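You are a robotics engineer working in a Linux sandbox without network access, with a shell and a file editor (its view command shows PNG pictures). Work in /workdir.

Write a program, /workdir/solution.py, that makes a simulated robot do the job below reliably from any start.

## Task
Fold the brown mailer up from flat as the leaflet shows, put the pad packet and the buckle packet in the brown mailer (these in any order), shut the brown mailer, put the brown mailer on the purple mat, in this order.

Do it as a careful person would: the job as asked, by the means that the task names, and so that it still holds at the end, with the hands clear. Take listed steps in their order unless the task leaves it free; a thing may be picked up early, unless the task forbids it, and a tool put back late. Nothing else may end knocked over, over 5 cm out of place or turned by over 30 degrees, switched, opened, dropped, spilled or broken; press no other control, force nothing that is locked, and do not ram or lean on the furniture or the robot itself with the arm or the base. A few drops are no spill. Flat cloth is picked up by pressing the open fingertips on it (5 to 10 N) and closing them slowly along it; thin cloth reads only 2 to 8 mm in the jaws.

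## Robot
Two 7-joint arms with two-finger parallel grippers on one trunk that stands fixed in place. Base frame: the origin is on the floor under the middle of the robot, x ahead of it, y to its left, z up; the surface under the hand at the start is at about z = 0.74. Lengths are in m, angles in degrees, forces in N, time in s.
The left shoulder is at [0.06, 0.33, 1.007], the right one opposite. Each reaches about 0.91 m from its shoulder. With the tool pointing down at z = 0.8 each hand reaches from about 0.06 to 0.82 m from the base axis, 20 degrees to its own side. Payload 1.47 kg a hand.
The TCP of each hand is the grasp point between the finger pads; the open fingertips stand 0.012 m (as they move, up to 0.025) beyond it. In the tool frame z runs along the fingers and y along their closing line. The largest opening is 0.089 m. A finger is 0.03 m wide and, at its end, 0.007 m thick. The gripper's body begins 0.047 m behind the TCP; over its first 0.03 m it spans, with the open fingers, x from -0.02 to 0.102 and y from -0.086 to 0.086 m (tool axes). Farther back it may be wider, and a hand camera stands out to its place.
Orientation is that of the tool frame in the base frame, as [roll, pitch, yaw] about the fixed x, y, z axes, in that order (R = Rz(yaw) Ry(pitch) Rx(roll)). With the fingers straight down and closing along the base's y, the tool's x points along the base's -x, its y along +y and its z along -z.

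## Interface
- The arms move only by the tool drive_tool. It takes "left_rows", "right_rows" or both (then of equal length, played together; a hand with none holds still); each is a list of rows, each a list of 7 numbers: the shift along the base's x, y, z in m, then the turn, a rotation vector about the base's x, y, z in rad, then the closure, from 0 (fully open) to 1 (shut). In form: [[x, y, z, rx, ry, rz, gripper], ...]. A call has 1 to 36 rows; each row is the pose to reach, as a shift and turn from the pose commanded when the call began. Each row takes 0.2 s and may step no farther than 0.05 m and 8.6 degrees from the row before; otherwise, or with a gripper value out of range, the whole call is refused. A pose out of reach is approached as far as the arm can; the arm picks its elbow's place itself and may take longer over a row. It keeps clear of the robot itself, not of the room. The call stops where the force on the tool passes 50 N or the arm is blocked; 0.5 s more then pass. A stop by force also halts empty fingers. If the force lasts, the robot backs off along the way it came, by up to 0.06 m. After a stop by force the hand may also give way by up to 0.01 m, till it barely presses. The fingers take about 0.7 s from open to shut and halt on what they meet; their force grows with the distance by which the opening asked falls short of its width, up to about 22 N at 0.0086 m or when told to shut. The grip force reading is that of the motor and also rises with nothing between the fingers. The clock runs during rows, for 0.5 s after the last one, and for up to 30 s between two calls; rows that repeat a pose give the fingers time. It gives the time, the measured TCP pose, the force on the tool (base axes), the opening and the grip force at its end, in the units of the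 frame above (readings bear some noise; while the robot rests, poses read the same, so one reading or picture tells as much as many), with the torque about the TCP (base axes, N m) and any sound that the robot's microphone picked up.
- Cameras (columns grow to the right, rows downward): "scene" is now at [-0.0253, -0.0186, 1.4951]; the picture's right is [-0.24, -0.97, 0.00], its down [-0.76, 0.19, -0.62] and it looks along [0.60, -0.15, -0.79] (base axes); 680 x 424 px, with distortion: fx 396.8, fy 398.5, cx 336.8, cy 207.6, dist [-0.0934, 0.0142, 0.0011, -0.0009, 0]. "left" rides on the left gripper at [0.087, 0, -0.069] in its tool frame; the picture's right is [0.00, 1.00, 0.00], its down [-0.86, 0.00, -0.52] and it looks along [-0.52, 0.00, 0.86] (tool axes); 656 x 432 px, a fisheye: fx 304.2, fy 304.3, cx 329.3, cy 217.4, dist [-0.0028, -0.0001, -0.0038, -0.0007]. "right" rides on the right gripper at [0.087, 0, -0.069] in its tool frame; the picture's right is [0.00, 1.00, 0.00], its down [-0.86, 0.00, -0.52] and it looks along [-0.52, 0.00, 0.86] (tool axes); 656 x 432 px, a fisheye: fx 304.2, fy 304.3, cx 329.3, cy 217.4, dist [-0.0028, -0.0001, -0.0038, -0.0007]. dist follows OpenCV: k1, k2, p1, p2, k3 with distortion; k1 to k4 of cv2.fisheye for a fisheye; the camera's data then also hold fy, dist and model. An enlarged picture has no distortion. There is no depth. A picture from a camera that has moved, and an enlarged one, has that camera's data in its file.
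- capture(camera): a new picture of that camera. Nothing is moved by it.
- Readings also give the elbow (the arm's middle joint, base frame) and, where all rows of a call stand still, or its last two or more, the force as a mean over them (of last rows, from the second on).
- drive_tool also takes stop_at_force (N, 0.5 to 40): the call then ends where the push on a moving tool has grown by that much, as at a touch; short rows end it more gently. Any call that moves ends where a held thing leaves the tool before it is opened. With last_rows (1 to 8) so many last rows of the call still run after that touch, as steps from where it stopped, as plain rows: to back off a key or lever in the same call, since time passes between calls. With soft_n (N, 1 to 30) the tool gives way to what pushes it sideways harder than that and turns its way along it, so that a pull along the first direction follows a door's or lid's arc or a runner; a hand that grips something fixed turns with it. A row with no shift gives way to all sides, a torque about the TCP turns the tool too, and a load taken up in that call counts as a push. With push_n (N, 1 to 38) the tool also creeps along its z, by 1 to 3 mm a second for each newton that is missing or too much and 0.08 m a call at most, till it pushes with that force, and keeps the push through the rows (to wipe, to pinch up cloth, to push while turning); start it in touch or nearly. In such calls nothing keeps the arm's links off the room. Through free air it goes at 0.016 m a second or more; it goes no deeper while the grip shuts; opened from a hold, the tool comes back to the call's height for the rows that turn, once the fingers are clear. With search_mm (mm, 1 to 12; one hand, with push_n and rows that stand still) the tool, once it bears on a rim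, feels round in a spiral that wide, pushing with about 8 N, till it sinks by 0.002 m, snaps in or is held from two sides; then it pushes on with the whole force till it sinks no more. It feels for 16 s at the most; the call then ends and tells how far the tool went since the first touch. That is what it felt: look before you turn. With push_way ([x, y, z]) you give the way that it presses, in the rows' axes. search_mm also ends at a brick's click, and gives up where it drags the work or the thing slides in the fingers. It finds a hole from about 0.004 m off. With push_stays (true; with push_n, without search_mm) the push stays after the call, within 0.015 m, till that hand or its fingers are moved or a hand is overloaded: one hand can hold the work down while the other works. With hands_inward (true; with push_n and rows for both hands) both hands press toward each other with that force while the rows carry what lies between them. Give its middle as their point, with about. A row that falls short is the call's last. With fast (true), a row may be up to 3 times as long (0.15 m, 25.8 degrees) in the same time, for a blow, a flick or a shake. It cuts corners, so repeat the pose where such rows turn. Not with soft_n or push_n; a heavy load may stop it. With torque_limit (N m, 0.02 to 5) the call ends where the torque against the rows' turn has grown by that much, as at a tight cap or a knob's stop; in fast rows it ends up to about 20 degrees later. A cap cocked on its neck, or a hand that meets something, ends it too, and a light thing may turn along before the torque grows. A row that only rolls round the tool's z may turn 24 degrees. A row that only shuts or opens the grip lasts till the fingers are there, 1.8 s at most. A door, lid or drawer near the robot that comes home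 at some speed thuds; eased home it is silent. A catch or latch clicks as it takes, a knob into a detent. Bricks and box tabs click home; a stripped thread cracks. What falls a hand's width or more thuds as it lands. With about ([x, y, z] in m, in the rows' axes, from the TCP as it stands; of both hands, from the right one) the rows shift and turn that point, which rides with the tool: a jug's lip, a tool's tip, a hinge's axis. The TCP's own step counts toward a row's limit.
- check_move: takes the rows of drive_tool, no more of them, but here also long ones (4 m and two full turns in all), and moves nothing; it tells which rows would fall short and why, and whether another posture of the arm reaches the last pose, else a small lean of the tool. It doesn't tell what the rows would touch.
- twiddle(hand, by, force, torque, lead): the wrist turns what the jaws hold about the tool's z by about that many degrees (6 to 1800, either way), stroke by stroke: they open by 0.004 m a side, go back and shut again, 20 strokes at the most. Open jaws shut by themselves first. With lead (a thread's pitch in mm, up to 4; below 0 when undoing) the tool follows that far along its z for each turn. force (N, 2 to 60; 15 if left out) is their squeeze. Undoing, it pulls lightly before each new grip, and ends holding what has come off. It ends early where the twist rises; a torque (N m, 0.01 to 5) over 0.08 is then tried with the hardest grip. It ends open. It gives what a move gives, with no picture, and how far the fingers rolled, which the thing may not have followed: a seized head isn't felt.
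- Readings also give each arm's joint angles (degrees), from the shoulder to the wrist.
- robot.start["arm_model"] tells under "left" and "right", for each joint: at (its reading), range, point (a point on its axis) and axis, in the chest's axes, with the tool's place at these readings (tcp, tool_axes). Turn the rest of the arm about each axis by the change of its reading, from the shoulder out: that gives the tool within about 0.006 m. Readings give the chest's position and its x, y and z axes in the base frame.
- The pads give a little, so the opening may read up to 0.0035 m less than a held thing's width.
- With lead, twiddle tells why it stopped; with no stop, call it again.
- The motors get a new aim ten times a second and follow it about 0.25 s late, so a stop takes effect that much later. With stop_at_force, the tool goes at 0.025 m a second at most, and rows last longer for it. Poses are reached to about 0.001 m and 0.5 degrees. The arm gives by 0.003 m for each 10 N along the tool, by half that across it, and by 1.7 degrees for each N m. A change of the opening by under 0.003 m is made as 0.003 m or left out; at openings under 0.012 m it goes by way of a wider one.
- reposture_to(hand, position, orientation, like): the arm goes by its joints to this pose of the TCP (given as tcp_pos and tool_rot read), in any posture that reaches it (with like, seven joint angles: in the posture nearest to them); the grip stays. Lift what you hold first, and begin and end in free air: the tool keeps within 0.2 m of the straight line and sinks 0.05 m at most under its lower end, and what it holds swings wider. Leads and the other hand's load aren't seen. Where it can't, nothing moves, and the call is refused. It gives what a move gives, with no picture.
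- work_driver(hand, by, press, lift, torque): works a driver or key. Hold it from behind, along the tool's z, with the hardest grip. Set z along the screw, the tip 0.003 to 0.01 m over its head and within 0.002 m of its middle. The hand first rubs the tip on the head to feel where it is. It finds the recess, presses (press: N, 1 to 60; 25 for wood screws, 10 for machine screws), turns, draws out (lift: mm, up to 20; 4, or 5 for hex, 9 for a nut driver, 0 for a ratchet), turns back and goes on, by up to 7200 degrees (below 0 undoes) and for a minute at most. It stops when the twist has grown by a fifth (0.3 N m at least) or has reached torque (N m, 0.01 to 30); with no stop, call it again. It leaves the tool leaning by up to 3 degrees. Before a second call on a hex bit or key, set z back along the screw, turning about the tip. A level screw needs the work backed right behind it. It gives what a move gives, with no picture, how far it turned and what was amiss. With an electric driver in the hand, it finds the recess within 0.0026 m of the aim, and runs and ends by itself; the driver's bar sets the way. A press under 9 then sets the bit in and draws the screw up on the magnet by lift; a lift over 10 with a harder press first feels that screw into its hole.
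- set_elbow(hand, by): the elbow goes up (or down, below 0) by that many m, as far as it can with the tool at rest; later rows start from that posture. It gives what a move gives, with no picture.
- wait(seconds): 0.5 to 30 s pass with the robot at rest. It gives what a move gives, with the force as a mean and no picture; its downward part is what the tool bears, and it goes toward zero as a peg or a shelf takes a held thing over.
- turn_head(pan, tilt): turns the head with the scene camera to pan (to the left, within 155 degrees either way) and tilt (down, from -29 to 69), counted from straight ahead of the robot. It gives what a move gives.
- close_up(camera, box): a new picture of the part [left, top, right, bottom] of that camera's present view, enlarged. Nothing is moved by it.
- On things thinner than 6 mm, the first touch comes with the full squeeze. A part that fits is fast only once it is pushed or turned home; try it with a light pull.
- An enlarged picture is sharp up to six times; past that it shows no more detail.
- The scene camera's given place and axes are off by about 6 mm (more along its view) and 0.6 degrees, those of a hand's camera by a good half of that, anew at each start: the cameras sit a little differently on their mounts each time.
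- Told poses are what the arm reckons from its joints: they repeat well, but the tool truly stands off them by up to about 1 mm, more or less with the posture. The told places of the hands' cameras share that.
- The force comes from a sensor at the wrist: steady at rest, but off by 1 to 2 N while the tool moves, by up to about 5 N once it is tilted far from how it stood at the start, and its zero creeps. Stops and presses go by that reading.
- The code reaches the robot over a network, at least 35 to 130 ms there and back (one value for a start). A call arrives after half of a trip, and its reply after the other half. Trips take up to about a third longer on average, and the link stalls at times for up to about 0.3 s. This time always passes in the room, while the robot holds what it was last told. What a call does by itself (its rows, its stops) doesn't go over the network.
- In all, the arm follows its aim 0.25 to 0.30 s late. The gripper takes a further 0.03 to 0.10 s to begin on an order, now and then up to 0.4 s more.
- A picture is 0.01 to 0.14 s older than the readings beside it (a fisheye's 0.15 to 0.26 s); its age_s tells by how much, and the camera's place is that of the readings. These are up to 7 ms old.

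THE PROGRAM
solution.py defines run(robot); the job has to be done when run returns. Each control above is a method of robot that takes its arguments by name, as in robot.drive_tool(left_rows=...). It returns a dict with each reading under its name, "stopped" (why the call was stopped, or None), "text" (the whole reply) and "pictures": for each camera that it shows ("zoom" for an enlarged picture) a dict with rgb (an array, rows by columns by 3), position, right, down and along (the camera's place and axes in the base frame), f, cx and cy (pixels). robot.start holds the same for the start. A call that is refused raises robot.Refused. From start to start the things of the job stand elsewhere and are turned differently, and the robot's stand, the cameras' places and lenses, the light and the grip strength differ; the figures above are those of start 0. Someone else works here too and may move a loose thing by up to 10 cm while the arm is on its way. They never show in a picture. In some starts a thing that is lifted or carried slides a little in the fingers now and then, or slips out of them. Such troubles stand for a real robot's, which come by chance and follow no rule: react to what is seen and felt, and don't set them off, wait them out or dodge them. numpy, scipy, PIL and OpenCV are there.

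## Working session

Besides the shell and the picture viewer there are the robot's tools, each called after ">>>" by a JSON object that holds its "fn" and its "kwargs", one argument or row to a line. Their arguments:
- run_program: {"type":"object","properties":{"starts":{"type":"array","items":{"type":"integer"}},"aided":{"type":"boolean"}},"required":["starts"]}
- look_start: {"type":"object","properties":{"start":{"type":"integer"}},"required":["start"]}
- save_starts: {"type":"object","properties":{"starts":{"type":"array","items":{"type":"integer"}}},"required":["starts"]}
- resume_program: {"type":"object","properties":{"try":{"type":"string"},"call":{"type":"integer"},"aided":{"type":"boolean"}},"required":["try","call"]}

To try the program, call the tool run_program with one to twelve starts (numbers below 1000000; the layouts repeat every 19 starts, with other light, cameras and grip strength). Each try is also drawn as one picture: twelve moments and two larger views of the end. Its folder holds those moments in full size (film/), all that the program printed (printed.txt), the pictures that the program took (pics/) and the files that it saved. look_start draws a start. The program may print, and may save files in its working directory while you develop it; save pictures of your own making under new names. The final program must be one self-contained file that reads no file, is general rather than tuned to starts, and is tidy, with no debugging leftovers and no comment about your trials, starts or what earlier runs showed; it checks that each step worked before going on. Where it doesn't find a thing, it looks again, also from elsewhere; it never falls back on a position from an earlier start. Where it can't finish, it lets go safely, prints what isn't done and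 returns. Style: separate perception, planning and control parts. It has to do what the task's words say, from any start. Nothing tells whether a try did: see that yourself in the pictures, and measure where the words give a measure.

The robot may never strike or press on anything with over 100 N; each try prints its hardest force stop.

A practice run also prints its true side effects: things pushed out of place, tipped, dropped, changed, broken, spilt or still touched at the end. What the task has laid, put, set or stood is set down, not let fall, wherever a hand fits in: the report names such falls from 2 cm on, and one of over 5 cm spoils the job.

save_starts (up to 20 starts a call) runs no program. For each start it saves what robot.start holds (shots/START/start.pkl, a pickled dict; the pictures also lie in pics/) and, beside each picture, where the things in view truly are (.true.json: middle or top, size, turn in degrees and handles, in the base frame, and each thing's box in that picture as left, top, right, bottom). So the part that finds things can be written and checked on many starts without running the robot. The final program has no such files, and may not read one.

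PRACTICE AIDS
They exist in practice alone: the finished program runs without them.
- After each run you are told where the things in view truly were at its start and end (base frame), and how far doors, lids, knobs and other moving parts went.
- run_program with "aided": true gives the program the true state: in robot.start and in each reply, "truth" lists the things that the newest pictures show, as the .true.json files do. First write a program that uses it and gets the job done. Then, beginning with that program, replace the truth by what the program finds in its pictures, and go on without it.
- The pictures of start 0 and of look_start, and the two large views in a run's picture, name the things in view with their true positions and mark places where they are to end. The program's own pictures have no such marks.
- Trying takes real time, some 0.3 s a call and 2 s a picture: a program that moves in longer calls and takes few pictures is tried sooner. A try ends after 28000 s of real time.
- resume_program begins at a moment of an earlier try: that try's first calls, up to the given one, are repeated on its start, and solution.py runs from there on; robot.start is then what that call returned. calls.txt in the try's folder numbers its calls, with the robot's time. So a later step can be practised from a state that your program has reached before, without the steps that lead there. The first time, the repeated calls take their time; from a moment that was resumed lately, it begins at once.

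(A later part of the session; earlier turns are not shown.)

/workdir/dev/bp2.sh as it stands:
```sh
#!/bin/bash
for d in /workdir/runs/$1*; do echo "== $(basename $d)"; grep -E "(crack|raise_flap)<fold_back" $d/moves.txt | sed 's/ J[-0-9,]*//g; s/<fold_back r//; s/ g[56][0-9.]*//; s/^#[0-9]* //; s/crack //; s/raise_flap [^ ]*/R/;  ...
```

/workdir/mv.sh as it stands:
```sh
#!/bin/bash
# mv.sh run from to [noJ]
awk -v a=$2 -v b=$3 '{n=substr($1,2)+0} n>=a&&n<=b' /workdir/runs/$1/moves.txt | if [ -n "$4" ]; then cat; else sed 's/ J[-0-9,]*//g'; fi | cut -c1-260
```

>>> {"fn": "run_program", "kwargs": {
  "starts": [76,77,79,83,84,87,89],
  "aided": true
}}

```text
start 76: the program ran to its end; ended at 430 s after 188 calls; force stops 0; side effects: none; picture: runs/072_start76/film.png
truly, at the start (base frame, m): brown mailer middle [0.697, -0.086, 0.741], turned 92.0 degrees; pad packet middle [0.518, 0.122, 0.748], turned -80.0 degrees; brown mailer inside top [0.693, -0.086, 0.743], turned 92.0 degrees; buckle packet middle [0.478, 0.209, 0.748], turned -5.0 degrees; purple mat top [0.62, -0.45, 0.742], turned -90.0 degrees; brown mailer tuck flap middle [0.464, -0.094, 0.741], turned to -0.0 degrees (shut 90.0, open 0.0); brown mailer left lid wing middle [0.542, -0.189, 0.741], turned to 0.0 degrees (shut 90.0, open 0.0); brown mailer right lid wing middle [0.535, 0.006, 0.741], turned to 0.0 degrees (shut 90.0, open 0.0); brown mailer lid middle [0.539, -0.091, 0.741], turned to -0.0 degrees (shut 90.0, open 0.0); brown mailer right back ear middle [0.615, 0.019, 0.741], turned to 0.0 degrees (shut 90.0, open 0.0); brown mailer left back ear middle [0.623, -0.196, 0.741], turned to 0.0 degrees (shut 90.0, open 0.0); brown mailer back wall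 middle [0.617, -0.089, 0.741], turned to -0.0 degrees (shut 90.0, open 0.0); brown mailer right inner wall middle [0.691, 0.094, 0.741], turned to -0.0 degrees (shut 90.0, open 0.0); brown mailer right wall top middle [0.692, 0.063, 0.741], turned to -0.0 degrees (shut 90.0, open 0.0); brown mailer right outer wall middle [0.693, 0.031, 0.741], turned to -0.0 degrees (shut 90.0, open 0.0); brown mailer left outer wall middle [0.701, -0.203, 0.741], turned to -0.0 degrees (shut 90.0, open 0.0)
truly, at the end (base frame, m): brown mailer middle [0.462, -0.003, 0.742], turned -94.0 degrees; pad packet middle [0.581, 0.293, 0.748], turned -80.0 degrees; brown mailer inside top [0.466, -0.003, 0.743], turned -94.0 degrees; buckle packet middle [0.462, 0.284, 0.748], turned -6.0 degrees; purple mat top [0.62, -0.45, 0.742], turned -90.0 degrees; brown mailer right lid wing middle [0.52, -0.105, 0.848], turned to -1.1 degrees (shut 90.0, open 0.0); brown mailer left lid wing middle [0.533, 0.09, 0.848], turned to 0.1 degrees (shut 90.0, open 0.0); brown mailer tuck flap middle [0.535, -0.008, 0.922], turned to 0.7 degrees (shut 90.0, open 0.0); brown mailer left inner wall middle [0.475, 0.176, 0.742], turned to 0.7 degrees (shut 90.0, open 0.0); brown mailer right inner wall middle [0.45, -0.182, 0.743], turned to -0.0 degrees (shut 90.0, open 0.0); brown mailer left front ear middle [0.402, 0.106, 0.765], turned to -28.0 degrees (shut 90.0, open 0.0); brown mailer left wall top middle [0.473, 0.145, 0.742], turned to -0.1 degrees (shut 90.0, open 0.0); brown mailer right wall top middle [0.452, -0.152, 0.742], turned to 0.2 degrees (shut 90.0, open 0.0); brown mailer right back ear middle [0.521, -0.112, 0.767], turned to -31.5 degrees (shut 90.0, open 0.0); brown mailer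 right front ear middle [0.387, -0.103, 0.765], turned to -28.0 degrees (shut 90.0, open 0.0); brown mailer left back ear middle [0.536, 0.096, 0.767], turned to -31.5 degrees (shut 90.0, open 0.0)
truly, parts that move: brown mailer tuck flap turns from 90 (shut) to 0 (open) degrees: -0 at the start, -0 to 0.7 on the way, 0.7 at the end; brown mailer left lid wing turns from 90 (shut) to 0 (open) degrees: 0 at the start, 0 to 0.2 on the way, 0.1 at the end; brown mailer right lid wing turns from 90 (shut) to 0 (open) degrees: 0 at the start, -1.1 to 6.4 on the way, -1.1 at the end; brown mailer lid turns from 90 (shut) to 0 (open) degrees: -0 at the start, -11.2 to 12.1 on the way, 0.7 at the end; brown mailer right back ear turns from 90 (shut) to 0 (open) degrees: 0 at the start, -67.6 to 0.1 on the way, -31.5 at the end; brown mailer left back ear turns from 90 (shut) to 0 (open) degrees: 0 at the start, -67.6 to 0 on the way, -31.5 at the end; brown mailer back wall turns from 90 (shut) to 0 (open) degrees: -0 at the start, -0 to 160.1 on the way, 82.9 at the end; brown mailer right inner wall turns from 90 (shut) to 0 (open) degrees: -0 at the start, -0 to -0 on the way, -0 at the end

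start 77: the program ran to its end; ended at 362 s after 175 calls; force stops 1, the hardest at 50 N; side effects: none; picture: runs/072_start77/film.png
truly, at the start (base frame, m): brown mailer middle [0.477, -0.129, 0.741], turned -97.0 degrees; pad packet middle [0.698, 0.091, 0.748], turned 61.0 degrees; brown mailer inside top [0.481, -0.129, 0.743], turned -97.0 degrees; buckle packet middle [0.773, 0.2, 0.748], turned 101.0 degrees; purple mat top [0.57, -0.45, 0.742], turned -90.0 degrees; lamp box middle [0.46, 0.671, 0.761], turned -3.0 degrees; header sign middle [0.64, 0.695, 0.785], turned 0.0 degrees; pad box middle [0.46, 0.759, 0.756], turned -2.0 degrees; brown mailer right front ear middle [0.385, -0.225, 0.741], turned to -0.0 degrees (shut 90.0, open 0.0); brown mailer right wall top middle [0.458, -0.276, 0.741], turned to -0.0 degrees (shut 90.0, open 0.0); brown mailer right inner wall middle [0.454, -0.307, 0.741], turned to -0.0 degrees (shut 90.0, open 0.0); brown mailer right outer wall middle [0.462, -0.245, 0.741], turned to -0.0 degrees (shut 90.0, open 0.0); brown mailer front wall middle [0.398, -0.119, 0.741], turned to 0.0 degrees (shut 90.0, open 0.0); brown mailer right back ear middle [0.541, -0.245, 0.741], turned to 0.0 degrees (shut 90.0, open 0.0); brown mailer back wall middle [0.556, -0.139, 0.741], turned to -0.0 degrees (shut 90.0, open 0.0); brown mailer right lid wing middle [0.622, -0.246, 0.741], turned to 0.0 degrees (shut 90.0, open 0.0)
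truly, at the end (base frame, m): brown mailer middle [0.433, -0.003, 0.742], turned -92.0 degrees; pad packet middle [0.655, 0.214, 0.748], turned 60.0 degrees; brown mailer inside top [0.437, -0.003, 0.743], turned -92.0 degrees; buckle packet middle [0.773, 0.2, 0.748], turned 101.0 degrees; purple mat top [0.57, -0.45, 0.742], turned -90.0 degrees; brown mailer right lid wing middle [0.493, -0.104, 0.848], turned to -1.0 degrees (shut 90.0, open 0.0); brown mailer left lid wing middle [0.501, 0.091, 0.848], turned to -0.0 degrees (shut 90.0, open 0.0); brown mailer tuck flap middle [0.504, -0.007, 0.922], turned to 0.7 degrees (shut 90.0, open 0.0); brown mailer left inner wall middle [0.44, 0.176, 0.742], turned to 0.7 degrees (shut 90.0, open 0.0); brown mailer right inner wall middle [0.425, -0.183, 0.743], turned to -0.0 degrees (shut 90.0, open 0.0); brown mailer left front ear middle [0.369, 0.104, 0.766], turned to -30.5 degrees (shut 90.0, open 0.0); brown mailer left wall top middle [0.439, 0.145, 0.742], turned to -0.2 degrees (shut 90.0, open 0.0); brown mailer right wall top middle [0.426, -0.152, 0.742], turned to -0.0 degrees (shut 90.0, open 0.0); brown mailer right front ear middle [0.36, -0.105, 0.766], turned to -30.2 degrees (shut 90.0, open 0.0); brown mailer left back ear middle [0.505, 0.097, 0.767], turned to -34.4 degrees (shut 90.0, open 0.0); brown mailer right back ear middle [0.496, -0.11, 0.767], turned to -34.4 degrees (shut 90.0, open 0.0)
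truly, parts that move: brown mailer right front ear turns from 90 (shut) to 0 (open) degrees: -0 at the start, -59.7 to 0.1 on the way, -30.2 at the end; brown mailer right wall top turns from 90 (shut) to 0 (open) degrees: -0 at the start, -0 to -0 on the way, -0 at the end; brown mailer right inner wall turns from 90 (shut) to 0 (open) degrees: -0 at the start, -0 to -0 on the way, -0 at the end; brown mailer right outer wall turns from 90 (shut) to 0 (open) degrees: -0 at the start, -0 to 0.2 on the way, 0.2 at the end; brown mailer front wall turns from 90 (shut) to 0 (open) degrees: 0 at the start, -0.1 to 155.3 on the way, 78.7 at the end; brown mailer right back ear turns from 90 (shut) to 0 (open) degrees: 0 at the start, -72.5 to 0.2 on the way, -34.4 at the end; brown mailer back wall turns from 90 (shut) to 0 (open) degrees: -0 at the start, -0 to 161.1 on the way, 82.9 at the end; brown mailer right lid wing turns from 90 (shut) to 0 (open) degrees: 0 at the start, -1 to 6.3 on the way, -1 at the end

start 79: the program ran to its end; ended at 267 s after 132 calls; force stops 0; side effects: none; picture: runs/072_start79/film.png
truly, at the start (base frame, m): brown mailer middle [0.482, -0.086, 0.742], turned -94.0 degrees; pad packet middle [0.478, 0.319, 0.748], turned -126.0 degrees; brown mailer inside top [0.486, -0.086, 0.743], turned -94.0 degrees; buckle packet middle [0.668, 0.158, 0.748], turned -56.0 degrees; purple mat top [0.57, -0.4, 0.742], turned -90.0 degrees; brown mailer right inner wall middle [0.469, -0.265, 0.743], turned to 0.0 degrees (shut 90.0, open 0.0); brown mailer right wall top middle [0.471, -0.234, 0.743], turned to 0.1 degrees (shut 90.0, open 0.0); brown mailer right outer wall middle [0.473, -0.202, 0.742],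 turned to 1.0 degrees (shut 90.0, open 0.0); brown mailer right back ear middle [0.552, -0.198, 0.742], turned to -0.0 degrees (shut 90.0, open 0.0); brown mailer left inner wall middle [0.494, 0.094, 0.742], turned to -0.0 degrees (shut 90.0, open 0.0); brown mailer right front ear middle [0.395, -0.187, 0.742], turned to -0.0 degrees (shut 90.0, open 0.0); brown mailer left wall top middle [0.492, 0.063, 0.742], turned to -0.0 degrees (shut 90.0, open 0.0); brown mailer left front ear middle [0.411, 0.027, 0.742], turned to 0.0 degrees (shut 90.0, open 0.0); brown mailer right lid wing middle [0.633, -0.194, 0.742], turned to 0.0 degrees (shut 90.0, open 0.0); brown mailer left outer wall middle [0.49, 0.031, 0.742], turned to 0.1 degrees (shut 90.0, open 0.0); brown mailer back wall middle [0.561, -0.091, 0.742], turned to -0.0 degrees (shut 90.0, open 0.0)
truly, at the end (base frame, m): brown mailer middle [0.432, -0.004, 0.742], turned -92.0 degrees; pad packet middle [0.478, 0.319, 0.748], turned -126.0 degrees; brown mailer inside top [0.436, -0.004, 0.743], turned -92.0 degrees; buckle packet middle [0.653, 0.213, 0.748], turned -57.0 degrees; purple mat top [0.57, -0.4, 0.742], turned -90.0 degrees; brown mailer right lid wing middle [0.492, -0.104, 0.848], turned to -1.0 degrees (shut 90.0, open 0.0); brown mailer left lid wing middle [0.499, 0.091, 0.848], turned to 0.0 degrees (shut 90.0, open 0.0); brown mailer tuck flap middle [0.503, -0.007, 0.922], turned to -0.0 degrees (shut 90.0, open 0.0); brown mailer left inner wall middle [0.438, 0.176, 0.742], turned to 0.3 degrees (shut 90.0, open 0.0); brown mailer right inner wall middle [0.425, -0.184, 0.742], turned to 0.0 degrees (shut 90.0, open 0.0); brown mailer left front ear middle [0.367, 0.102, 0.766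], turned to -32.6 degrees (shut 90.0, open 0.0); brown mailer left wall top middle [0.437, 0.145, 0.741], turned to 0.1 degrees (shut 90.0, open 0.0); brown mailer right wall top middle [0.426, -0.153, 0.742], turned to 0.1 degrees (shut 90.0, open 0.0); brown mailer right front ear middle [0.359, -0.105, 0.766], turned to -32.4 degrees (shut 90.0, open 0.0); brown mailer right back ear middle [0.495, -0.11, 0.767], turned to -33.9 degrees (shut 90.0, open 0.0); brown mailer left back ear middle [0.503, 0.097, 0.767], turned to -33.9 degrees (shut 90.0, open 0.0)
truly, parts that move: brown mailer right inner wall turns from 90 (shut) to 0 (open) degrees: 0 at the start, 0 to 0 on the way, 0 at the end; brown mailer right wall top turns from 90 (shut) to 0 (open) degrees: 0.1 at the start, 0.1 to 0.1 on the way, 0.1 at the end; brown mailer right outer wall turns from 90 (shut) to 0 (open) degrees: 1 at the start, -0 to 1 on the way, 0.1 at the end; brown mailer right back ear turns from 90 (shut) to 0 (open) degrees: -0 at the start, -72.1 to 0.1 on the way, -33.9 at the end; brown mailer left inner wall turns from 90 (shut) to 0 (open) degrees: -0 at the start, -0 to 0.7 on the way, 0.3 at the end; brown mailer right front ear turns from 90 (shut) to 0 (open) degrees: -0 at the start, -63.8 to 0.1 on the way, -32.4 at the end; brown mailer left wall top turns from 90 (shut) to 0 (open) degrees: -0 at the start, -0.6 to 0.2 on the way, 0.1 at the end; brown mailer left front ear turns from 90 (shut) to 0 (open) degrees: 0 at the start, -63.8 to 0.3 on the way, -32.6 at the end

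start 83: the program ran to its end; ended at 403 s after 178 calls; force stops 0; side effects: none; picture: runs/072_start83/film.png
truly, at the start (base frame, m): brown mailer middle [0.567, -0.083, 0.741], turned -63.0 degrees; pad packet middle [0.835, 0.209, 0.748], turned -152.0 degrees; brown mailer inside top [0.571, -0.081, 0.743], turned -63.0 degrees; buckle packet middle [0.601, 0.33, 0.748], turned -140.0 degrees; purple mat top [0.62, -0.45, 0.742], turned -90.0 degrees; lamp box middle [0.51, 0.671, 0.761], turned -3.0 degrees; pad box middle [0.51, 0.759, 0.756], turned -2.0 degrees; header sign middle [0.69, 0.695, 0.785], turned 0.0 degrees; brown mailer front wall middle [0.496, -0.119, 0.741], turned to 0.0 degrees (shut 90.0, open 0.0); brown mailer right front ear middle [0.546, -0.214, 0.741], turned to -0.0 degrees (shut 90.0, open 0.0); brown mailer left front ear middle [0.448, -0.023, 0.741], turned to -0.0 degrees (shut 90.0, open 0.0); brown mailer right outer wall middle [0.62, -0.187, 0.741], turned to -0.0 degrees (shut 90.0, open 0.0); brown mailer right wall top middle [0.635, -0.215, 0.741], turned to -0.0 degrees (shut 90.0, open 0.0); brown mailer right inner wall middle [0.649, -0.243, 0.741], turned to -0.0 degrees (shut 90.0, open 0.0); brown mailer left outer wall middle [0.514, 0.021, 0.741], turned to -0.0 degrees (shut 90.0, open 0.0); brown mailer left wall top middle [0.499, 0.049, 0.741], turned to -0.0 degrees (shut 90.0, open 0.0)
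truly, at the end (base frame, m): brown mailer middle [0.468, -0.001, 0.742], turned -89.0 degrees; pad packet middle [0.835, 0.209, 0.748], turned -152.0 degrees; brown mailer inside top [0.472, -0.001, 0.743], turned -89.0 degrees; buckle packet middle [0.601, 0.33, 0.748], turned -140.0 degrees; purple mat top [0.62, -0.45, 0.742], turned -90.0 degrees; brown mailer left lid wing middle [0.531, 0.097, 0.848], turned to -0.0 degrees (shut 90.0, open 0.0); brown mailer right lid wing middle [0.533, -0.098, 0.848], turned to -1.0 degrees (shut 90.0, open 0.0); brown mailer left inner wall middle [0.467, 0.179, 0.742], turned to 0.5 degrees (shut 90.0, open 0.0); brown mailer tuck flap middle [0.54, -0.001, 0.922], turned to 0.0 degrees (shut 90.0, open 0.0); brown mailer right inner wall middle [0.47, -0.181, 0.742], turned to 0.1 degrees (shut 90.0, open 0.0); brown mailer left wall top middle [0.467, 0.148, 0.741], turned to 0.1 degrees (shut 90.0, open 0.0); brown mailer left front ear middle [0.397, 0.102, 0.764], turned to -33.4 degrees (shut 90.0, open 0.0); brown mailer right wall top middle [0.47, -0.15, 0.742], turned to 0.1 degrees (shut 90.0, open 0.0); brown mailer right front ear middle [0.399, -0.106, 0.764], turned to -33.2 degrees (shut 90.0, open 0.0); brown mailer left back ear middle [0.534, 0.103, 0.767], turned to -33.4 degrees (shut 90.0, open 0.0); brown mailer left outer wall middle [0.467, 0.116, 0.742], turned to -0.1 degrees (shut 90.0, open 0.0)
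truly, parts that move: brown mailer front wall turns from 90 (shut) to 0 (open) degrees: 0 at the start, -0.2 to 156.7 on the way, 74.6 at the end; brown mailer right front ear turns from 90 (shut) to 0 (open) degrees: -0 at the start, -64.3 to 0.1 on the way, -33.2 at the end; brown mailer left front ear turns from 90 (shut) to 0 (open) degrees: -0 at the start, -64.3 to 0.1 on the way, -33.4 at the end; brown mailer right outer wall turns from 90 (shut) to 0 (open) degrees: -0 at the start, -0 to 0.1 on the way, 0.1 at the end; brown mailer right wall top turns from 90 (shut) to 0 (open) degrees: -0 at the start, -0 to 0.1 on the way, 0.1 at the end; brown mailer right inner wall turns from 90 (shut) to 0 (open) degrees: -0 at the start, -0 to 0.1 on the way, 0.1 at the end; brown mailer left outer wall turns from 90 (shut) to 0 (open) degrees: -0 at the start, -1 to 0.1 on the way, -0.1 at the end; brown mailer left wall top turns from 90 (shut) to 0 (open) degrees: -0 at the start, -0.6 to 0.1 on the way, 0.1 at the end

start 84: the program ran to its end; ended at 341 s after 164 calls; force stops 1, the hardest at 50 N; side effects: none; picture: runs/072_start84/film.png
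truly, at the start (base frame, m): brown mailer middle [0.43, -0.156, 0.742], turned -60.0 degrees; pad packet middle [0.345, 0.15, 0.748], turned 4.0 degrees; brown mailer inside top [0.434, -0.154, 0.743], turned -60.0 degrees; buckle packet middle [0.55, 0.197, 0.748], turned -36.0 degrees; purple mat top [0.47, -0.45, 0.742], turned -90.0 degrees; brown mailer right inner wall middle [0.52, -0.311, 0.743], turned to 0.0 degrees (shut 90.0, open 0.0); brown mailer right wall top middle [0.505, -0.285, 0.743], turned to 0.0 degrees (shut 90.0, open 0.0); brown mailer right front ear middle [0.416, -0.288, 0.742], turned to -0.0 degrees (shut 90.0, open 0.0); brown mailer right outer wall middle [0.489, -0.257, 0.742], turned to 1.1 degrees (shut 90.0, open 0.0); brown mailer left lid wing middle [0.518, 0.008, 0.742], turned to 0.0 degrees (shut 90.0, open 0.0); brown mailer left back ear middle [0.444, -0.024, 0.742], turned to 0.0 degrees (shut 90.0, open 0.0); brown mailer left inner wall middle [0.34, 0.0, 0.742], turned to 0.0 degrees (shut 90.0, open 0.0); brown mailer left wall top middle [0.355, -0.027, 0.742], turned to 0.0 degrees (shut 90.0, open 0.0); brown mailer left outer wall middle [0.371, -0.055, 0.742], turned to 0.0 degrees (shut 90.0, open 0.0); brown mailer right back ear middle [0.552, -0.209, 0.742], turned to -0.0 degrees (shut 90.0, open 0.0); brown mailer lid middle [0.567, -0.076, 0.742], turned to -0.0 degrees (shut 90.0, open 0.0)
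truly, at the end (base frame, m): brown mailer middle [0.392, -0.002, 0.742], turned -89.0 degrees; pad packet middle [0.448, 0.295, 0.748], turned 5.0 degrees; brown mailer inside top [0.396, -0.002, 0.743], turned -89.0 degrees; buckle packet middle [0.58, 0.254, 0.748], turned -36.0 degrees; purple mat top [0.47, -0.45, 0.742], turned -90.0 degrees; brown mailer left lid wing middle [0.455, 0.097, 0.848], turned to 0.0 degrees (shut 90.0, open 0.0); brown mailer right lid wing middle [0.458, -0.099, 0.848], turned to -0.8 degrees (shut 90.0, open 0.0); brown mailer tuck flap middle [0.465, -0.001, 0.922], turned to 0.0 degrees (shut 90.0, open 0.0); brown mailer left inner wall middle [0.39, 0.178, 0.742], turned to 0.5 degrees (shut 90.0, open 0.0); brown mailer right inner wall middle [0.395, -0.182, 0.743], turned to 0.2 degrees (shut 90.0, open 0.0); brown mailer left wall top middle [0.39, 0.147, 0.742], turned to -0.0 degrees (shut 90.0, open 0.0); brown mailer left front ear middle [0.322, 0.1, 0.766], turned to -34.5 degrees (shut 90.0, open 0.0); brown mailer right wall top middle [0.395, -0.151, 0.742], turned to 0.0 degrees (shut 90.0, open 0.0); brown mailer right front ear middle [0.325, -0.106, 0.766], turned to -34.4 degrees (shut 90.0, open 0.0); brown mailer left back ear middle [0.458, 0.103, 0.767], turned to -34.7 degrees (shut 90.0, open 0.0); brown mailer left outer wall middle [0.391, 0.115, 0.742], turned to -0.2 degrees (shut 90.0, open 0.0)
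truly, parts that move: brown mailer right inner wall turns from 90 (shut) to 0 (open) degrees: 0 at the start, 0 to 0.2 on the way, 0.2 at the end; brown mailer right wall top turns from 90 (shut) to 0 (open) degrees: 0 at the start, 0 to 0.2 on the way, 0 at the end; brown mailer right front ear turns from 90 (shut) to 0 (open) degrees: -0 at the start, -66.9 to 0.1 on the way, -34.4 at the end; brown mailer right outer wall turns from 90 (shut) to 0 (open) degrees: 1.1 at the start, -0 to 1.1 on the way, 0.3 at the end; brown mailer left lid wing turns from 90 (shut) to 0 (open) degrees: 0 at the start, 0 to 0.1 on the way, 0 at the end; brown mailer left back ear turns from 90 (shut) to 0 (open) degrees: 0 at the start, -72.8 to 0.3 on the way, -34.7 at the end; brown mailer left inner wall turns from 90 (shut) to 0 (open) degrees: 0 at the start, 0 to 0.8 on the way, 0.5 at the end; brown mailer left wall top turns from 90 (shut) to 0 (open) degrees: 0 at the start, -0.6 to 0 on the way, -0 at the end

start 87: the program ran to its end; ended at 276 s after 133 calls; force stops 0; side effects: none; picture: runs/072_start87/film.png
truly, at the start (base frame, m): brown mailer middle [0.52, -0.035, 0.741], turned -118.0 degrees; pad packet middle [0.529, 0.342, 0.748], turned 41.0 degrees; brown mailer inside top [0.523, -0.037, 0.743], turned -118.0 degrees; buckle packet middle [0.42, 0.247, 0.748], turned -129.0 degrees; purple mat top [0.57, -0.35, 0.742], turned -90.0 degrees; brown mailer right outer wall middle [0.465, -0.139, 0.741], turned to -0.0 degrees (shut 90.0, open 0.0); brown mailer right wall top middle [0.45, -0.167, 0.741], turned to -0.0 degrees (shut 90.0, open 0.0); brown mailer right front ear middle [0.4, -0.094, 0.741], turned to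 -0.0 degrees (shut 90.0, open 0.0); brown mailer right inner wall middle [0.436, -0.194, 0.741], turned to -0.0 degrees (shut 90.0, open 0.0); brown mailer right back ear middle [0.539, -0.167, 0.741], turned to 0.0 degrees (shut 90.0, open 0.0); brown mailer front wall middle [0.449, 0.002, 0.741], turned to 0.0 degrees (shut 90.0, open 0.0); brown mailer back wall middle [0.591, -0.073, 0.741], turned to -0.0 degrees (shut 90.0, open 0.0); brown mailer right lid wing middle [0.615, -0.196, 0.741], turned to 0.0 degrees (shut 90.0, open 0.0); brown mailer lid middle [0.66, -0.109, 0.741], turned to -0.0 degrees (shut 90.0, open 0.0); brown mailer left front ear middle [0.5, 0.096, 0.741], turned to -0.0 degrees (shut 90.0, open 0.0); brown mailer left outer wall middle [0.574, 0.068, 0.741], turned to -0.0 degrees (shut 90.0, open 0.0)
truly, at the end (base frame, m): brown mailer middle [0.432, -0.001, 0.742], turned -93.0 degrees; pad packet middle [0.529, 0.342, 0.748], turned 41.0 degrees; brown mailer inside top [0.436, -0.001, 0.743], turned -93.0 degrees; buckle packet middle [0.445, 0.431, 0.748], turned -130.0 degrees; purple mat top [0.57, -0.35, 0.742], turned -90.0 degrees; brown mailer right lid wing middle [0.49, -0.101, 0.848], turned to -1.3 degrees (shut 90.0, open 0.0); brown mailer left lid wing middle [0.499, 0.094, 0.848], turned to -0.0 degrees (shut 90.0, open 0.0); brown mailer tuck flap middle [0.502, -0.004, 0.922], turned to 0.0 degrees (shut 90.0, open 0.0); brown mailer left inner wall middle [0.441, 0.179, 0.742], turned to 0.5 degrees (shut 90.0, open 0.0); brown mailer right inner wall middle [0.423, -0.18, 0.742], turned to -0.0 degrees (shut 90.0, open 0.0); brown mailer left front ear middle [0.368, 0.106, 0.766], turned to -33.8 degrees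 (shut 90.0, open 0.0); brown mailer left wall top middle [0.439, 0.148, 0.742], turned to -0.0 degrees (shut 90.0, open 0.0); brown mailer right wall top middle [0.425, -0.149, 0.742], turned to -0.0 degrees (shut 90.0, open 0.0); brown mailer right front ear middle [0.358, -0.101, 0.766], turned to -33.8 degrees (shut 90.0, open 0.0); brown mailer left back ear middle [0.504, 0.099, 0.767], turned to -34.2 degrees (shut 90.0, open 0.0); brown mailer right back ear middle [0.494, -0.107, 0.767], turned to -34.1 degrees (shut 90.0, open 0.0)
truly, parts that move: brown mailer right outer wall turns from 90 (shut) to 0 (open) degrees: -0 at the start, -0 to 0.1 on the way, 0.1 at the end; brown mailer right wall top turns from 90 (shut) to 0 (open) degrees: -0 at the start, -0 to -0 on the way, -0 at the end; brown mailer right front ear turns from 90 (shut) to 0 (open) degrees: -0 at the start, -65.7 to -0 on the way, -33.8 at the end; brown mailer right inner wall turns from 90 (shut) to 0 (open) degrees: -0 at the start, -0 to -0 on the way, -0 at the end; brown mailer right back ear turns from 90 (shut) to 0 (open) degrees: 0 at the start, -72.5 to 0.1 on the way, -34.1 at the end; brown mailer front wall turns from 90 (shut) to 0 (open) degrees: 0 at the start, -0.1 to 157.1 on the way, 79 at the end; brown mailer back wall turns from 90 (shut) to 0 (open) degrees: -0 at the start, -0 to 161.1 on the way, 83.7 at the end; brown mailer right lid wing turns from 90 (shut) to 0 (open) degrees: 0 at the start, -1.3 to 6.9 on the way, -1.3 at the end

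start 89: the program ran to its end; ended at 366 s after 175 calls; force stops 0; side effects: none; picture: runs/072_start89/film.png
truly, at the start (base frame, m): brown mailer middle [0.478, -0.043, 0.741], turned -170.0 degrees; pad packet middle [0.414, 0.206, 0.748], turned -100.0 degrees; brown mailer inside top [0.479, -0.047, 0.743], turned -170.0 degrees; buckle packet middle [0.575, 0.192, 0.748], turned -61.0 degrees; purple mat top [0.52, -0.45, 0.742], turned -90.0 degrees; brown mailer tuck flap middle [0.518, -0.273, 0.741], turned to -0.0 degrees (shut 90.0, open 0.0); brown mailer lid middle [0.505, -0.199, 0.741], turned to -0.0 degrees (shut 90.0, open 0.0); brown mailer right lid wing middle [0.409, -0.216, 0.741], turned to 0.0 degrees (shut 90.0, open 0.0); brown mailer back wall middle [0.492, -0.122, 0.741], turned to -0.0 degrees (shut 90.0, open 0.0); brown mailer right back ear middle [0.386, -0.139, 0.741], turned to 0.0 degrees (shut 90.0, open 0.0); brown mailer left lid wing middle [0.602, -0.183, 0.741], turned to 0.0 degrees (shut 90.0, open 0.0); brown mailer left back ear middle [0.598, -0.102, 0.741], turned to 0.0 degrees (shut 90.0, open 0.0); brown mailer right outer wall middle [0.363, -0.063, 0.741], turned to -0.0 degrees (shut 90.0, open 0.0); brown mailer front wall middle [0.465, 0.036, 0.741], turned to 0.0 degrees (shut 90.0, open 0.0); brown mailer right wall top middle [0.332, -0.068, 0.741], turned to -0.0 degrees (shut 90.0, open 0.0); brown mailer right front ear middle [0.359, 0.016, 0.741], turned to -0.0 degrees (shut 90.0, open 0.0)
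truly, at the end (base frame, m): brown mailer middle [0.456, 0.001, 0.742], turned -91.0 degrees; pad packet middle [0.454, 0.296, 0.748], turned -100.0 degrees; brown mailer inside top [0.46, 0.001, 0.743], turned -91.0 degrees; buckle packet middle [0.605, 0.275, 0.748], turned -61.0 degrees; purple mat top [0.52, -0.45, 0.742], turned -90.0 degrees; brown mailer left lid wing middle [0.521, 0.097, 0.848], turned to 0.0 degrees (shut 90.0, open 0.0); brown mailer right lid wing middle [0.519, -0.098, 0.848], turned to -1.2 degrees (shut 90.0, open 0.0); brown mailer left inner wall middle [0.458, 0.18, 0.742], turned to 0.4 degrees (shut 90.0, open 0.0); brown mailer tuck flap middle [0.528, 0.0, 0.922], turned to -0.2 degrees (shut 90.0, open 0.0); brown mailer right inner wall middle [0.453, -0.179, 0.742], turned to -0.0 degrees (shut 90.0, open 0.0); brown mailer left wall top middle [0.458, 0.149, 0.741], turned to 0.1 degrees (shut 90.0, open 0.0); brown mailer left front ear middle [0.389, 0.106, 0.766], turned to -29.7 degrees (shut 90.0, open 0.0); brown mailer right wall top middle [0.454, -0.148, 0.742], turned to 0.0 degrees (shut 90.0, open 0.0); brown mailer right front ear middle [0.386, -0.103, 0.766], turned to -29.6 degrees (shut 90.0, open 0.0); brown mailer left back ear middle [0.524, 0.103, 0.767], turned to -33.5 degrees (shut 90.0, open 0.0); brown mailer left outer wall middle [0.457, 0.118, 0.742], turned to -0.2 degrees (shut 90.0, open 0.0)
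truly, parts that move: brown mailer tuck flap turns from 90 (shut) to 0 (open) degrees: -0 at the start, -0.2 to -0 on the way, -0.2 at the end; brown mailer lid turns from 90 (shut) to 0 (open) degrees: -0 at the start, -13.6 to 11.6 on the way, 1.1 at the end; brown mailer right lid wing turns from 90 (shut) to 0 (open) degrees: 0 at the start, -1.2 to 6.4 on the way, -1.2 at the end; brown mailer back wall turns from 90 (shut) to 0 (open) degrees: -0 at the start, -0 to 160.8 on the way, 82.6 at the end; brown mailer right back ear turns from 90 (shut) to 0 (open) degrees: 0 at the start, -71.3 to 0.1 on the way, -33.5 at the end; brown mailer left lid wing turns from 90 (shut) to 0 (open) degrees: 0 at the start, 0 to 0 on the way, 0 at the end; brown mailer left back ear turns from 90 (shut) to 0 (open) degrees: 0 at the start, -71.3 to 0 on the way, -33.5 at the end; brown mailer right outer wall turns from 90 (shut) to 0 (open) degrees: -0 at the start, -0 to 0.1 on the way, 0.1 at the end
```

```bash
cd /workdir; dev/bp2.sh 072
```

```text
== 072_start76
 F-1.0,5.6,1.1; F-1.7,5.5,1.1; F-1.2,5.4,1.7; F-1.3,5.1,1.1 box 2.0,465.8,-2.2; F-0.2,5.5,-0.1 b8 l4; F0.5,4.7,0.2 b15 l10; F-0.2,0.6,-0.1 b2 l0; F-0.3,0.2,0.0; F-1.1,3.6,1.4; F-1.5,5.7,0.7; F-1.1,5.3,0.9; F-1.0,4.7,1.2 box 3.4,464.8,-3.4; F-0.2,4.9,-0.2 b11 l4; F-0.7,4.2,0.1 b18 l9; F0.6,3.3,-0.3 b26 l12 RWg=2; F0.6,4.1,0.9 b36; F-0.4,-0.1,0.0 b13 l1;R F-0.8,0.1,0.2 b6 l-1 RWg=-0;R F-0.8,2.8,0.1;R F-1.1,1.9,-0.1 b91 l9;

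  #121 read 0 {'back': 0, 'floo': 999,    #121 read 0 {'back': 0, 'floo': 999,    #139 HITCH the pad lost the flap's edge   #147 read 0 {'back': 2, 'floo': 999,    #147 read 0 {'back': 2, 'floo': 999,    #171 read 50 {'back': 39, 'floo': 999,    #171 read 38 {'back': 39, 'floo': 999,    #188 read 86 {'back': 83, 'floo': 999,    #188 read 84 {'back': 83, 'floo': 999,  

== 072_start77
 F-0.3,4.5,1.9; F-0.8,5.0,1.9; F-0.4,4.8,1.6 box 1.8,434.4,-1.1; F-0.6,4.8,2.0; F0.5,4.5,0.5 b8 l4; F0.4,3.9,0.6 b15 l10; F-0.3,-0.4,0.8 b2 l0; F0.1,-0.5,0.9; F-0.5,4.3,2.4; F-0.6,5.3,1.8; F0.0,3.8,2.3 box 3.0,433.2,-2.2; F-0.5,4.8,2.1; F0.0,2.8,0.7 b11 l4; F0.4,4.0,0.9 b18 l9 RWg=2; F1.2,2.5,0.8 b27 l12; F0.7,3.4,2.1 b37; F0.1,-0.5,0.8 b14 l1;R F0.2,0.4,1.1 b6 l-1 RWg=-0;R F0.5,3.7,1.3;R F0.4,1.3,1.2 b91 l8 RWg=2;

  #72 ['crack', 'fold_front'] ['stopped in row 7 (left hand): the force on the tool passed its limit at 50 N (the readings are from after the stop); the commanded pose is now the measured one']   #72 HITCH stopped in row 7 (left hand): the force on the tool passed its limit at 50 N (the readings are from after the stop); the commanded pose is now the measured one   #108 read 0 {'back': 0, 'floo': 

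== 072_start79
 F-0.7,4.1,1.8; F0.5,4.8,2.0; F-0.5,5.1,1.3 box 3.0,431.6,-1.8; F-0.5,5.0,1.7 b2; F1.2,3.8,-0.2 b10 l5; F1.2,3.5,-0.4 b17 l10 RWg=2; F0.8,4.1,0.7 b26 l12; F0.5,3.7,1.2 b37; F0.2,-0.2,0.9 b14 l1;R F0.9,0.9,1.0 b6 l-1 RWg=-0;R F0.5,2.7,0.7;R F0.1,1.5,0.5 b90 l8;

  #90 read 0 {'back': 0, 'floo': 999,    #90 read 0 {'back': 0, 'floo': 999,    #114 read 50 {'back': 38, 'floo': 999,    #114 read 36 {'back': 38, 'floo': 999,    #132 read 84 {'back': 83, 'floo': 999,    #132 read 84 {'back': 83, 'floo': 999,  

== 072_start83
 F-1.5,5.6,2.5; F-1.5,4.7,3.1; F-1.7,5.1,2.4 box 0.8,468.8,1.1; F-1.7,3.4,3.5 b2; F-1.6,3.9,0.9 b10 l4; F-0.5,4.3,0.8 b17 l10; F-1.3,4.4,1.7 b26 l13; F-1.2,4.1,1.9 b36; F-0.5,0.1,0.4 b13 l1;R F-0.5,0.0,1.0 b6 l-1;R F-1.1,2.9,1.1;R F-1.2,1.1,1.5 b90 l9;

  #86 HITCH the blank does not slide   #137 read 0 {'back': 0, 'floo': 999,    #137 read 0 {'back': 0, 'floo': 999,    #161 read 50 {'back': 38, 'floo': 999,    #161 read 38 {'back': 38, 'floo': 999,    #178 read 84 {'back': 83, 'floo': 999,    #178 read 84 {'back': 83, 'floo': 999,  

== 072_start84
 F-1.0,4.9,1.6; F-0.8,4.9,2.2; F-0.6,3.9,2.4; F-0.5,3.8,3.5 b2 box 2.0,393.2,1.1; F0.1,3.5,0.7 b10 l4; F0.1,3.5,0.2 b17 l10; F-1.2,4.0,1.0 b26 l12 RWg=2; F-0.1,3.4,1.7 b37; F0.1,0.2,0.4 b14 l1;R F0.1,0.5,1.1 b6 l-1 RWg=-0;R F-0.5,2.9,1.3;R F-0.5,1.2,1.3 b90 l8;

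  #87 ['crack', 'fold_front'] ['stopped in row 5 (left hand): the force on the tool passed its limit at 50 N (the readings are from after the stop); the commanded pose is now the measured one']   #87 HITCH stopped in row 5 (left hand): the force on the tool passed its limit at 50 N (the readings are from after the stop); the commanded pose is now the measured one   #122 read 0 {'back': 0, 'floo': 

== 072_start87
 F-0.8,3.7,1.7; F-0.7,3.5,1.7; F-0.8,4.7,1.4; F-1.0,3.6,1.5 b3 box 1.0,432.6,-2.2; F0.6,3.0,-0.7 b10 l4; F-0.1,3.5,-0.7 b17 l10; F-0.3,3.5,-0.2 b26 l12 RWg=2; F-0.7,3.7,0.5 b36; F-0.5,-0.1,-0.5 b14 l1;R F0.3,-0.1,-0.2 b7 l-2 RWg=-0;R F-1.0,2.0,0.3;R F-0.5,1.2,-0.1 b90 l8;

  #91 read 0 {'back': 0, 'floo': 999,    #91 read 0 {'back': 0, 'floo': 999,    #115 read 50 {'back': 38, 'floo': 999,    #115 read 38 {'back': 38, 'floo': 999,    #133 read 84 {'back': 84, 'floo': 999,    #133 read 84 {'back': 84, 'floo': 999,  

== 072_start89
 F-0.8,5.2,1.6; F-1.1,5.7,1.0; F-0.9,4.8,1.6; F-1.3,5.4,1.3 box -2.4,457.6,0.6; F1.4,5.1,0.4 b8 l5; F0.5,3.9,0.2 b14 l10; F0.1,0.0,0.5 b2 l0; F-0.1,-0.3,0.4; F-0.5,5.4,1.6; F-1.6,5.0,2.2 box -1.0,456.8,0.0; F-1.7,4.7,1.8; F-0.8,4.6,2.1; F0.2,3.9,0.4 b11 l4; F0.1,3.8,0.3 b18 l9; F0.2,3.0,0.4 b27 l12 RWg=2; F0.5,3.3,1.2 b38; F0.0,0.1,0.4 b14 l1;R F-0.1,1.2,1.5 b6 l-1 RWg=-0;R F-0.2,3.9,0.8;R F-0.4,1.2,0.8 b90 l9;

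  #107 read 0 {'back': 0, 'floo': 999,    #107 read 0 {'back': 0, 'floo': 999,    #125 HITCH the pad lost the flap's edge   #133 read 0 {'back': 2, 'floo': 999,    #133 read 0 {'back': 2, 'floo': 999,    #157 read 50 {'back': 38, 'floo': 999,    #157 read 38 {'back': 38, 'floo': 999,    #175 read 84 {'back': 83, 'floo': 999,    #175 read 84 {'back': 83, 'floo': 999,  
```

```bash
cd /workdir && grep -B3 -A1 "HITCH stopped" runs/072_start77/log.txt | cut -c1-170; ./mv.sh 072_start77 64 74 | cut -c1-170; ./mv.sh 072_start84 85 88 | cut -c1-170; sed -n '/lay the blank/,/measure the/p' runs/072_start83/log.txt | cut -c1-100
```

```text
  #63 track 0.002 err -0.4,-0.1,-0.0
  #69 track 0.002 err -0.3,-0.1,-0.0
  #72 ['crack', 'fold_front'] ['stopped in row 7 (left hand): the force on the tool passed its limit at 50 N (the readings are from after the stop); the commanded pose is
  #72 HITCH stopped in row 7 (left hand): the force on the tool passed its limit at 50 N (the readings are from after the stop); the commanded pose is now the measured on
  #81 track 0.002 err -0.5,-0.0,-0.2
#64 hold_down<fold_front l 12.3,23.9,82.9 g29.6 F0.2,0.0,0.3 | 
#65 press<hold_down l 12.8,23.8,14.2 g29.6 F-0.8,-1.1,7.9 | 
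#66 press<hold_down l 12.8,23.9,14.2 g30.0 F-1.2,-1.2,17.4 | 
#67 press<hold_down l 12.7,23.7,14.0 g30.0 F-1.3,-0.9,25.0 | 
#68 press<hold_down l 12.6,23.5,14.0 g30.4 F0.1,-0.2,30.0 | 
#70 repose<fold_front r 119.4,-83.8,103.7 g0.0 F0.2,-0.3,0.7 | 
#71 crack<fold_front r 28.4,-84.1,11.9 g60.0 F0.3,-0.2,0.5 | 
#72 crack<fold_front r 28.4,-76.5,1.2 g60.4 F0.7,-0.6,-0.1 |  box 0.6,434.2,-0.6
#73 retreat<withdraw r 29.0,-85.7,89.9 g72.4 F0.3,-0.1,0.2 | 
#74 _wait_at<stand_aside r 255.7,-14.5,259.8 g72.4 F0.4,-0.3,0.5 | 
#85 crack<fold_front r 28.7,-84.0,11.8 g60.3 F0.1,0.2,0.3 | 
#86 crack<fold_front r 28.1,-76.1,3.8 g62.9 F0.2,-12.3,7.1 | 
#87 crack<fold_front r 28.6,-75.2,3.8 g60.3 F-0.2,0.0,0.3 |  box 0.4,393.4,1.8
#88 retreat<withdraw r 29.1,-85.1,92.7 g72.4 F0.1,0.1,0.0 | 
#22 t=38 real=69 lay the blank out
  #23 find 81.8,568.7,27.3 err -1.5,1.8,0.2
  #27 find 81.5,568.5,27.4 err -1.7,1.5,0.2
  #36 find 5.4,492.3,11.4 err -1.3,0.9,0.4
  #40 find 5.1,492.2,11.3 err -1.7,0.8,0.3
  #47 find 2.1,485.0,8.6 err -1.2,1.0,0.2
  #51 find 1.7,484.9,8.5 err -1.7,0.9,0.0
  #58 find 1.3,478.0,6.2 err -0.7,0.7,0.3
  #62 find 1.1,478.0,6.1 err -1.1,0.6,0.3
  #69 find 0.7,476.1,5.4 err -1.3,0.7,0.3
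  #73 find 0.5,476.0,5.3 err -1.3,0.6,0.2
  #80 find -0.0,472.7,4.1 err -1.0,0.7,0.1
  #84 find -0.5,472.7,4.0 err -1.3,0.7,-0.0
  #86 HITCH the blank does not slide
  #93 find -1.4,469.3,2.4 err -0.7,0.6,0.2
#93 t=226 real=399 measure the blank
```

```bash
cd /workdir && grep "passed its limit" runs/06[0-9]*/log.txt runs/07*/log.txt | grep -v HITCH | cut -c1-130; ./mv.sh 072_start83 26 60 | grep -v "_wait_at\|repose" | cut -c1-190; ./mv.sh 071_start83 26 45 | grep -v "_wait_at\|repose" | cut -c1-190
```

```text
runs/065_start15/log.txt:  #33 ['drag', 'lay_out'] ['stopped in row 17 (right hand): the force on the tool passed its limit at 50 
runs/067_start12/log.txt:  #123 ['crease', 'fold_ears'] ['stopped in row 23 (left hand): the force on the tool passed its limit at
runs/067_start12/log.txt:  #334 ['pack'] ['stopped in row 31 (left hand): the force on the tool passed its limit at 57 N (the read
runs/067_start12/log.txt:GIVEUP stopped in row 31 (left hand): the force on the tool passed its limit at 57 N (the readings are fr
runs/068_start56/log.txt:  #31 ['drag', 'lay_out'] ['stopped in row 5 (left hand): the force on the tool passed its limit at 50 N 
runs/069_start61/log.txt:  #102 ['crease', 'fold_front'] ['stopped in row 4 (right hand): the force on the tool passed its limit a
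runs/069_start61/log.txt:  #120 ['crease', 'fold_front'] ['stopped in row 5 (left hand): the force on the tool passed its limit at
runs/069_start61/log.txt:GIVEUP stopped in row 5 (left hand): the force on the tool passed its limit at 50 N (the readings are fro
runs/070_start65/log.txt:  #162 ['crease', 'fold_back'] ['stopped in row 31 (right hand): the force on the tool passed its limit a
runs/070_start68/log.txt:  #119 ['crease', 'fold_back'] ['stopped in row 27 (right hand): the force on the tool passed its limit a
runs/072_start77/log.txt:  #72 ['crack', 'fold_front'] ['stopped in row 7 (left hand): the force on the tool passed its limit at 5
runs/072_start84/log.txt:  #87 ['crack', 'fold_front'] ['stopped in row 5 (left hand): the force on the tool passed its limit at 5
#26 lay_out l -104.0,574.0,28.6 g0.0 F0.2,0.1,0.0 r 272.5,569.0,28.5 g0.0 F0.0,0.5,0.5 | 
#28 lay_out l -108.5,544.7,-0.1 g0.0 F1.5,0.9,2.8 r 214.0,556.4,0.5 g0.0 F2.2,0.5,3.3 |  box 54.0,548.1,25.4
#29 lay_out l -158.4,549.8,0.0 g0.0 F0.1,-2.5,4.1 r 161.9,486.3,0.4 g0.0 F2.1,1.8,3.8 |  box 1.0,512.8,16.2
#30 lay_out l -149.4,541.5,-0.1 g0.0 F-0.1,2.1,2.4 r 145.5,399.9,0.3 g0.0 F-0.2,2.1,3.3 |  box 3.0,495.2,8.7
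#31 lay_out l -168.1,550.3,28.9 g0.0 F0.2,0.2,0.0 r 167.2,369.0,29.3 g0.0 F-0.3,0.2,0.1 |  box 6.8,491.4,11.0
#39 lay_out l -175.0,548.3,28.9 g0.0 F-0.1,0.1,-0.1 r 189.1,437.2,29.4 g0.0 F-0.3,-0.2,0.3 | 
#41 lay_out l -150.6,531.8,0.1 g0.0 F-1.5,1.4,3.1 r 155.9,415.8,0.2 g0.0 F0.7,2.0,3.7 |  box 1.6,484.2,8.0
#42 lay_out l -168.5,550.2,28.7 g0.0 F-0.1,-0.2,-0.1 r 167.5,369.3,28.8 g0.0 F-0.1,0.0,0.0 |  box 3.4,484.0,8.5
#50 lay_out l -176.0,549.9,28.7 g0.0 F0.2,0.2,-0.2 r 182.8,421.4,29.2 g0.0 F0.2,0.1,0.3 | 
#52 lay_out l -149.8,531.2,0.1 g0.0 F-2.1,0.5,3.6 r 150.4,400.3,0.3 g0.0 F0.3,1.6,4.1 |  box 1.0,477.6,5.8
#53 lay_out l -167.8,550.5,29.1 g0.0 F0.1,0.4,-0.2 r 167.7,369.0,28.7 g0.0 F-0.1,-0.2,0.5 | 
#26 lay_out l -103.4,574.5,28.5 g0.0 F-0.1,0.0,-0.3 r 272.7,569.5,29.2 g0.0 F0.1,0.1,0.1 | 
#28 lay_out l -107.8,545.0,-0.2 g0.0 F1.6,1.1,2.7 r 214.2,556.9,0.7 g0.0 F2.0,0.9,3.3 |  box 54.0,548.1,25.4
#29 lay_out l -157.2,549.9,-0.1 g0.0 F-0.4,-2.0,4.2 r 161.9,486.4,0.6 g0.0 F1.5,1.7,4.1 |  box 1.0,513.2,15.8
#30 lay_out l -149.4,541.8,-0.1 g0.0 F-0.6,1.9,2.8 r 145.3,400.5,0.2 g0.0 F0.3,1.8,4.2 |  box 2.6,494.8,8.0
#31 lay_out l -167.4,550.9,29.1 g0.0 F0.1,0.2,0.0 r 167.3,369.6,29.2 g0.0 F0.0,0.0,-0.2 |  box 6.4,490.6,11.0
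#39 lay_out l -174.7,548.9,28.6 g0.0 F-0.2,-0.1,-0.3 r 188.3,435.2,28.9 g0.0 F0.0,0.0,0.2 | 
#41 lay_out l -150.5,532.2,-0.1 g0.0 F-2.0,1.9,3.3 r 155.2,414.5,0.2 g0.0 F1.2,1.7,4.0 |  box 0.6,480.0,6.3
#42 lay_out l -167.9,550.5,29.3 g0.0 F0.0,0.2,-0.1 r 167.7,369.6,29.3 g0.0 F0.2,0.4,0.6 |  box 2.6,477.6,6.3
```

```bash
cd /workdir && for d in runs/069* runs/070* runs/071*; do echo $(basename $d | sed 's/_start/:/') $(sed -n '/lay the blank/,/measure the/p' $d/log.txt | grep find | awk '{print $3}' | awk -F, '{if (NR==1|| ($1-x)^2+($2-y)^2+($3-w)^2>6) printf "%d,%d,%d ",$1,$2,$3; x=$1;y=$2;w=$3}') "|" $(grep "crack<fold_front" $d/moves.txt | tail -n +2 | head -4 | awk '{print $6}' | cut -d, -f2,3); done
```

```text
069:57 85,698,-177 -54,553,-85 0,464,0 | -9.1,2.3 -8.8,1.6 -9.2,-1.5 -10.2,-2.0
069:58 127,477,-7 0,430,-1 | -10.5,1.6 -8.3,-0.8 -8.3,-1.8 -9.7,-1.9
069:59 -60,537,33 -46,464,0 | -9.0,1.0 -9.0,1.2 -9.0,-0.9 -9.7,-1.7
069:61 102,525,43 -1,434,1 | -9.4,2.0 -8.2,0.0 -7.8,-1.9 -9.1,-2.3
069:62 46,467,-46 18,493,-5 11,487,-3 -1,465,-1 | -9.5,7.4 -9.7,7.2 -8.1,-1.3 -9.6,-1.6
069:64 81,568,27 -1,467,1 | -11.3,2.8 -9.4,0.0 -8.7,-1.3 -9.9,-1.8
069:66 74,460,71 -1,393,1 | -13.2,6.7 -10.1,5.8 -8.6,-1.5 -10.1,-1.2
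069:75 84,606,-133 -31,525,-82 -1,431,0 | -9.6,1.1 -8.3,-0.5 -8.5,-1.7 -9.1,-2.1
070:60 84,482,-4 0,432,-1 | -11.6,2.1 -10.1,1.3 -9.9,-1.0 -10.3,-1.5
070:63 -32,514,20 -2,430,0 | -8.9,2.6 -8.3,0.3 -7.9,-1.3 -9.3,-2.3
070:64 81,568,27 2,479,6 -1,463,0 | -11.0,2.4 -9.1,0.7 -9.1,-1.6 -10.0,-1.9
070:65 155,429,29 -1,388,0 | -12.6,6.1 -10.0,5.6 -8.0,-1.8 -9.2,-2.1
070:67 -19,483,-12 -1,433,0 | -10.7,4.5 -8.7,0.1 -7.7,-1.7 -9.5,-1.9
070:68 35,520,-28 0,431,-1 | -9.0,1.8 -9.5,0.8 -8.5,-1.8 -10.0,-2.2
070:69 -98,618,-60 0,465,0 | -11.0,2.2 -9.3,0.6 -9.3,-1.7 -10.8,-1.7
070:70 43,480,-80 -4,461,1 | -11.4,9.3 -10.0,8.1 -8.7,-1.0 -9.9,-1.7
070:71 27,577,-44 -1,431,-1 | -9.5,1.5 -9.9,0.4 -8.8,-1.0 -9.9,-1.9
070:72 27,533,-88 -3,450,0 | -11.1,9.5 -9.9,8.1 -8.1,-1.4 -9.7,-1.7
070:73 -56,540,44 -46,433,2 | -10.3,3.7 -9.7,1.7 -9.3,-1.5 -9.3,-2.2
070:74 -24,422,-23 -2,425,0 | -11.2,9.9 -9.8,9.2 -7.9,-0.6 -9.4,-2.0
071:76 85,699,-178 -53,553,-86 0,466,-1 | -9.2,0.8 -9.3,0.8 -7.9,-1.4 -10.0,-2.1
071:77 128,477,-7 0,433,-1 | -10.5,3.1 -9.8,0.5 -9.5,-1.4 -9.4,-1.4
071:78 -61,538,33 -46,466,1 | -11.8,3.1 -10.2,1.6 -9.4,-0.9 -10.5,-1.6
071:79 85,482,-4 0,431,-1 | -10.4,3.5 -10.0,0.8 -8.6,-1.5 -10.1,-0.8
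071:80 102,526,43 -2,435,1 | -9.7,2.4 -9.3,0.3 -9.2,-1.7 -10.0,-1.9
071:81 45,467,-46 -3,463,0 | -9.9,9.3 -9.3,8.3 -7.6,-1.0 -9.6,-1.3
071:82 -33,515,21 -1,435,1 | -10.7,2.7 -9.5,0.0 -9.6,-2.0 -9.4,-2.4
071:83 81,568,27 5,491,11 1,478,6 0,472,4 | -10.6,2.8 -8.8,0.6 -7.6,-0.8 -10.3,-1.2
071:84 155,431,30 -1,391,1 | -13.3,7.3 -9.1,5.3 -8.2,-0.8 -9.1,-1.7
071:85 75,458,70 -2,394,0 | -11.9,6.4 -8.6,6.5 -7.8,-1.5 -9.2,-2.1
071:87 35,520,-27 0,434,-1 | -11.2,3.6 -9.2,-0.4 -9.6,-2.1 -9.0,-2.4
071:89 40,479,-80 -5,460,0 | -10.3,8.8 -9.8,8.2 -7.3,-1.1 -9.6,-1.5
```

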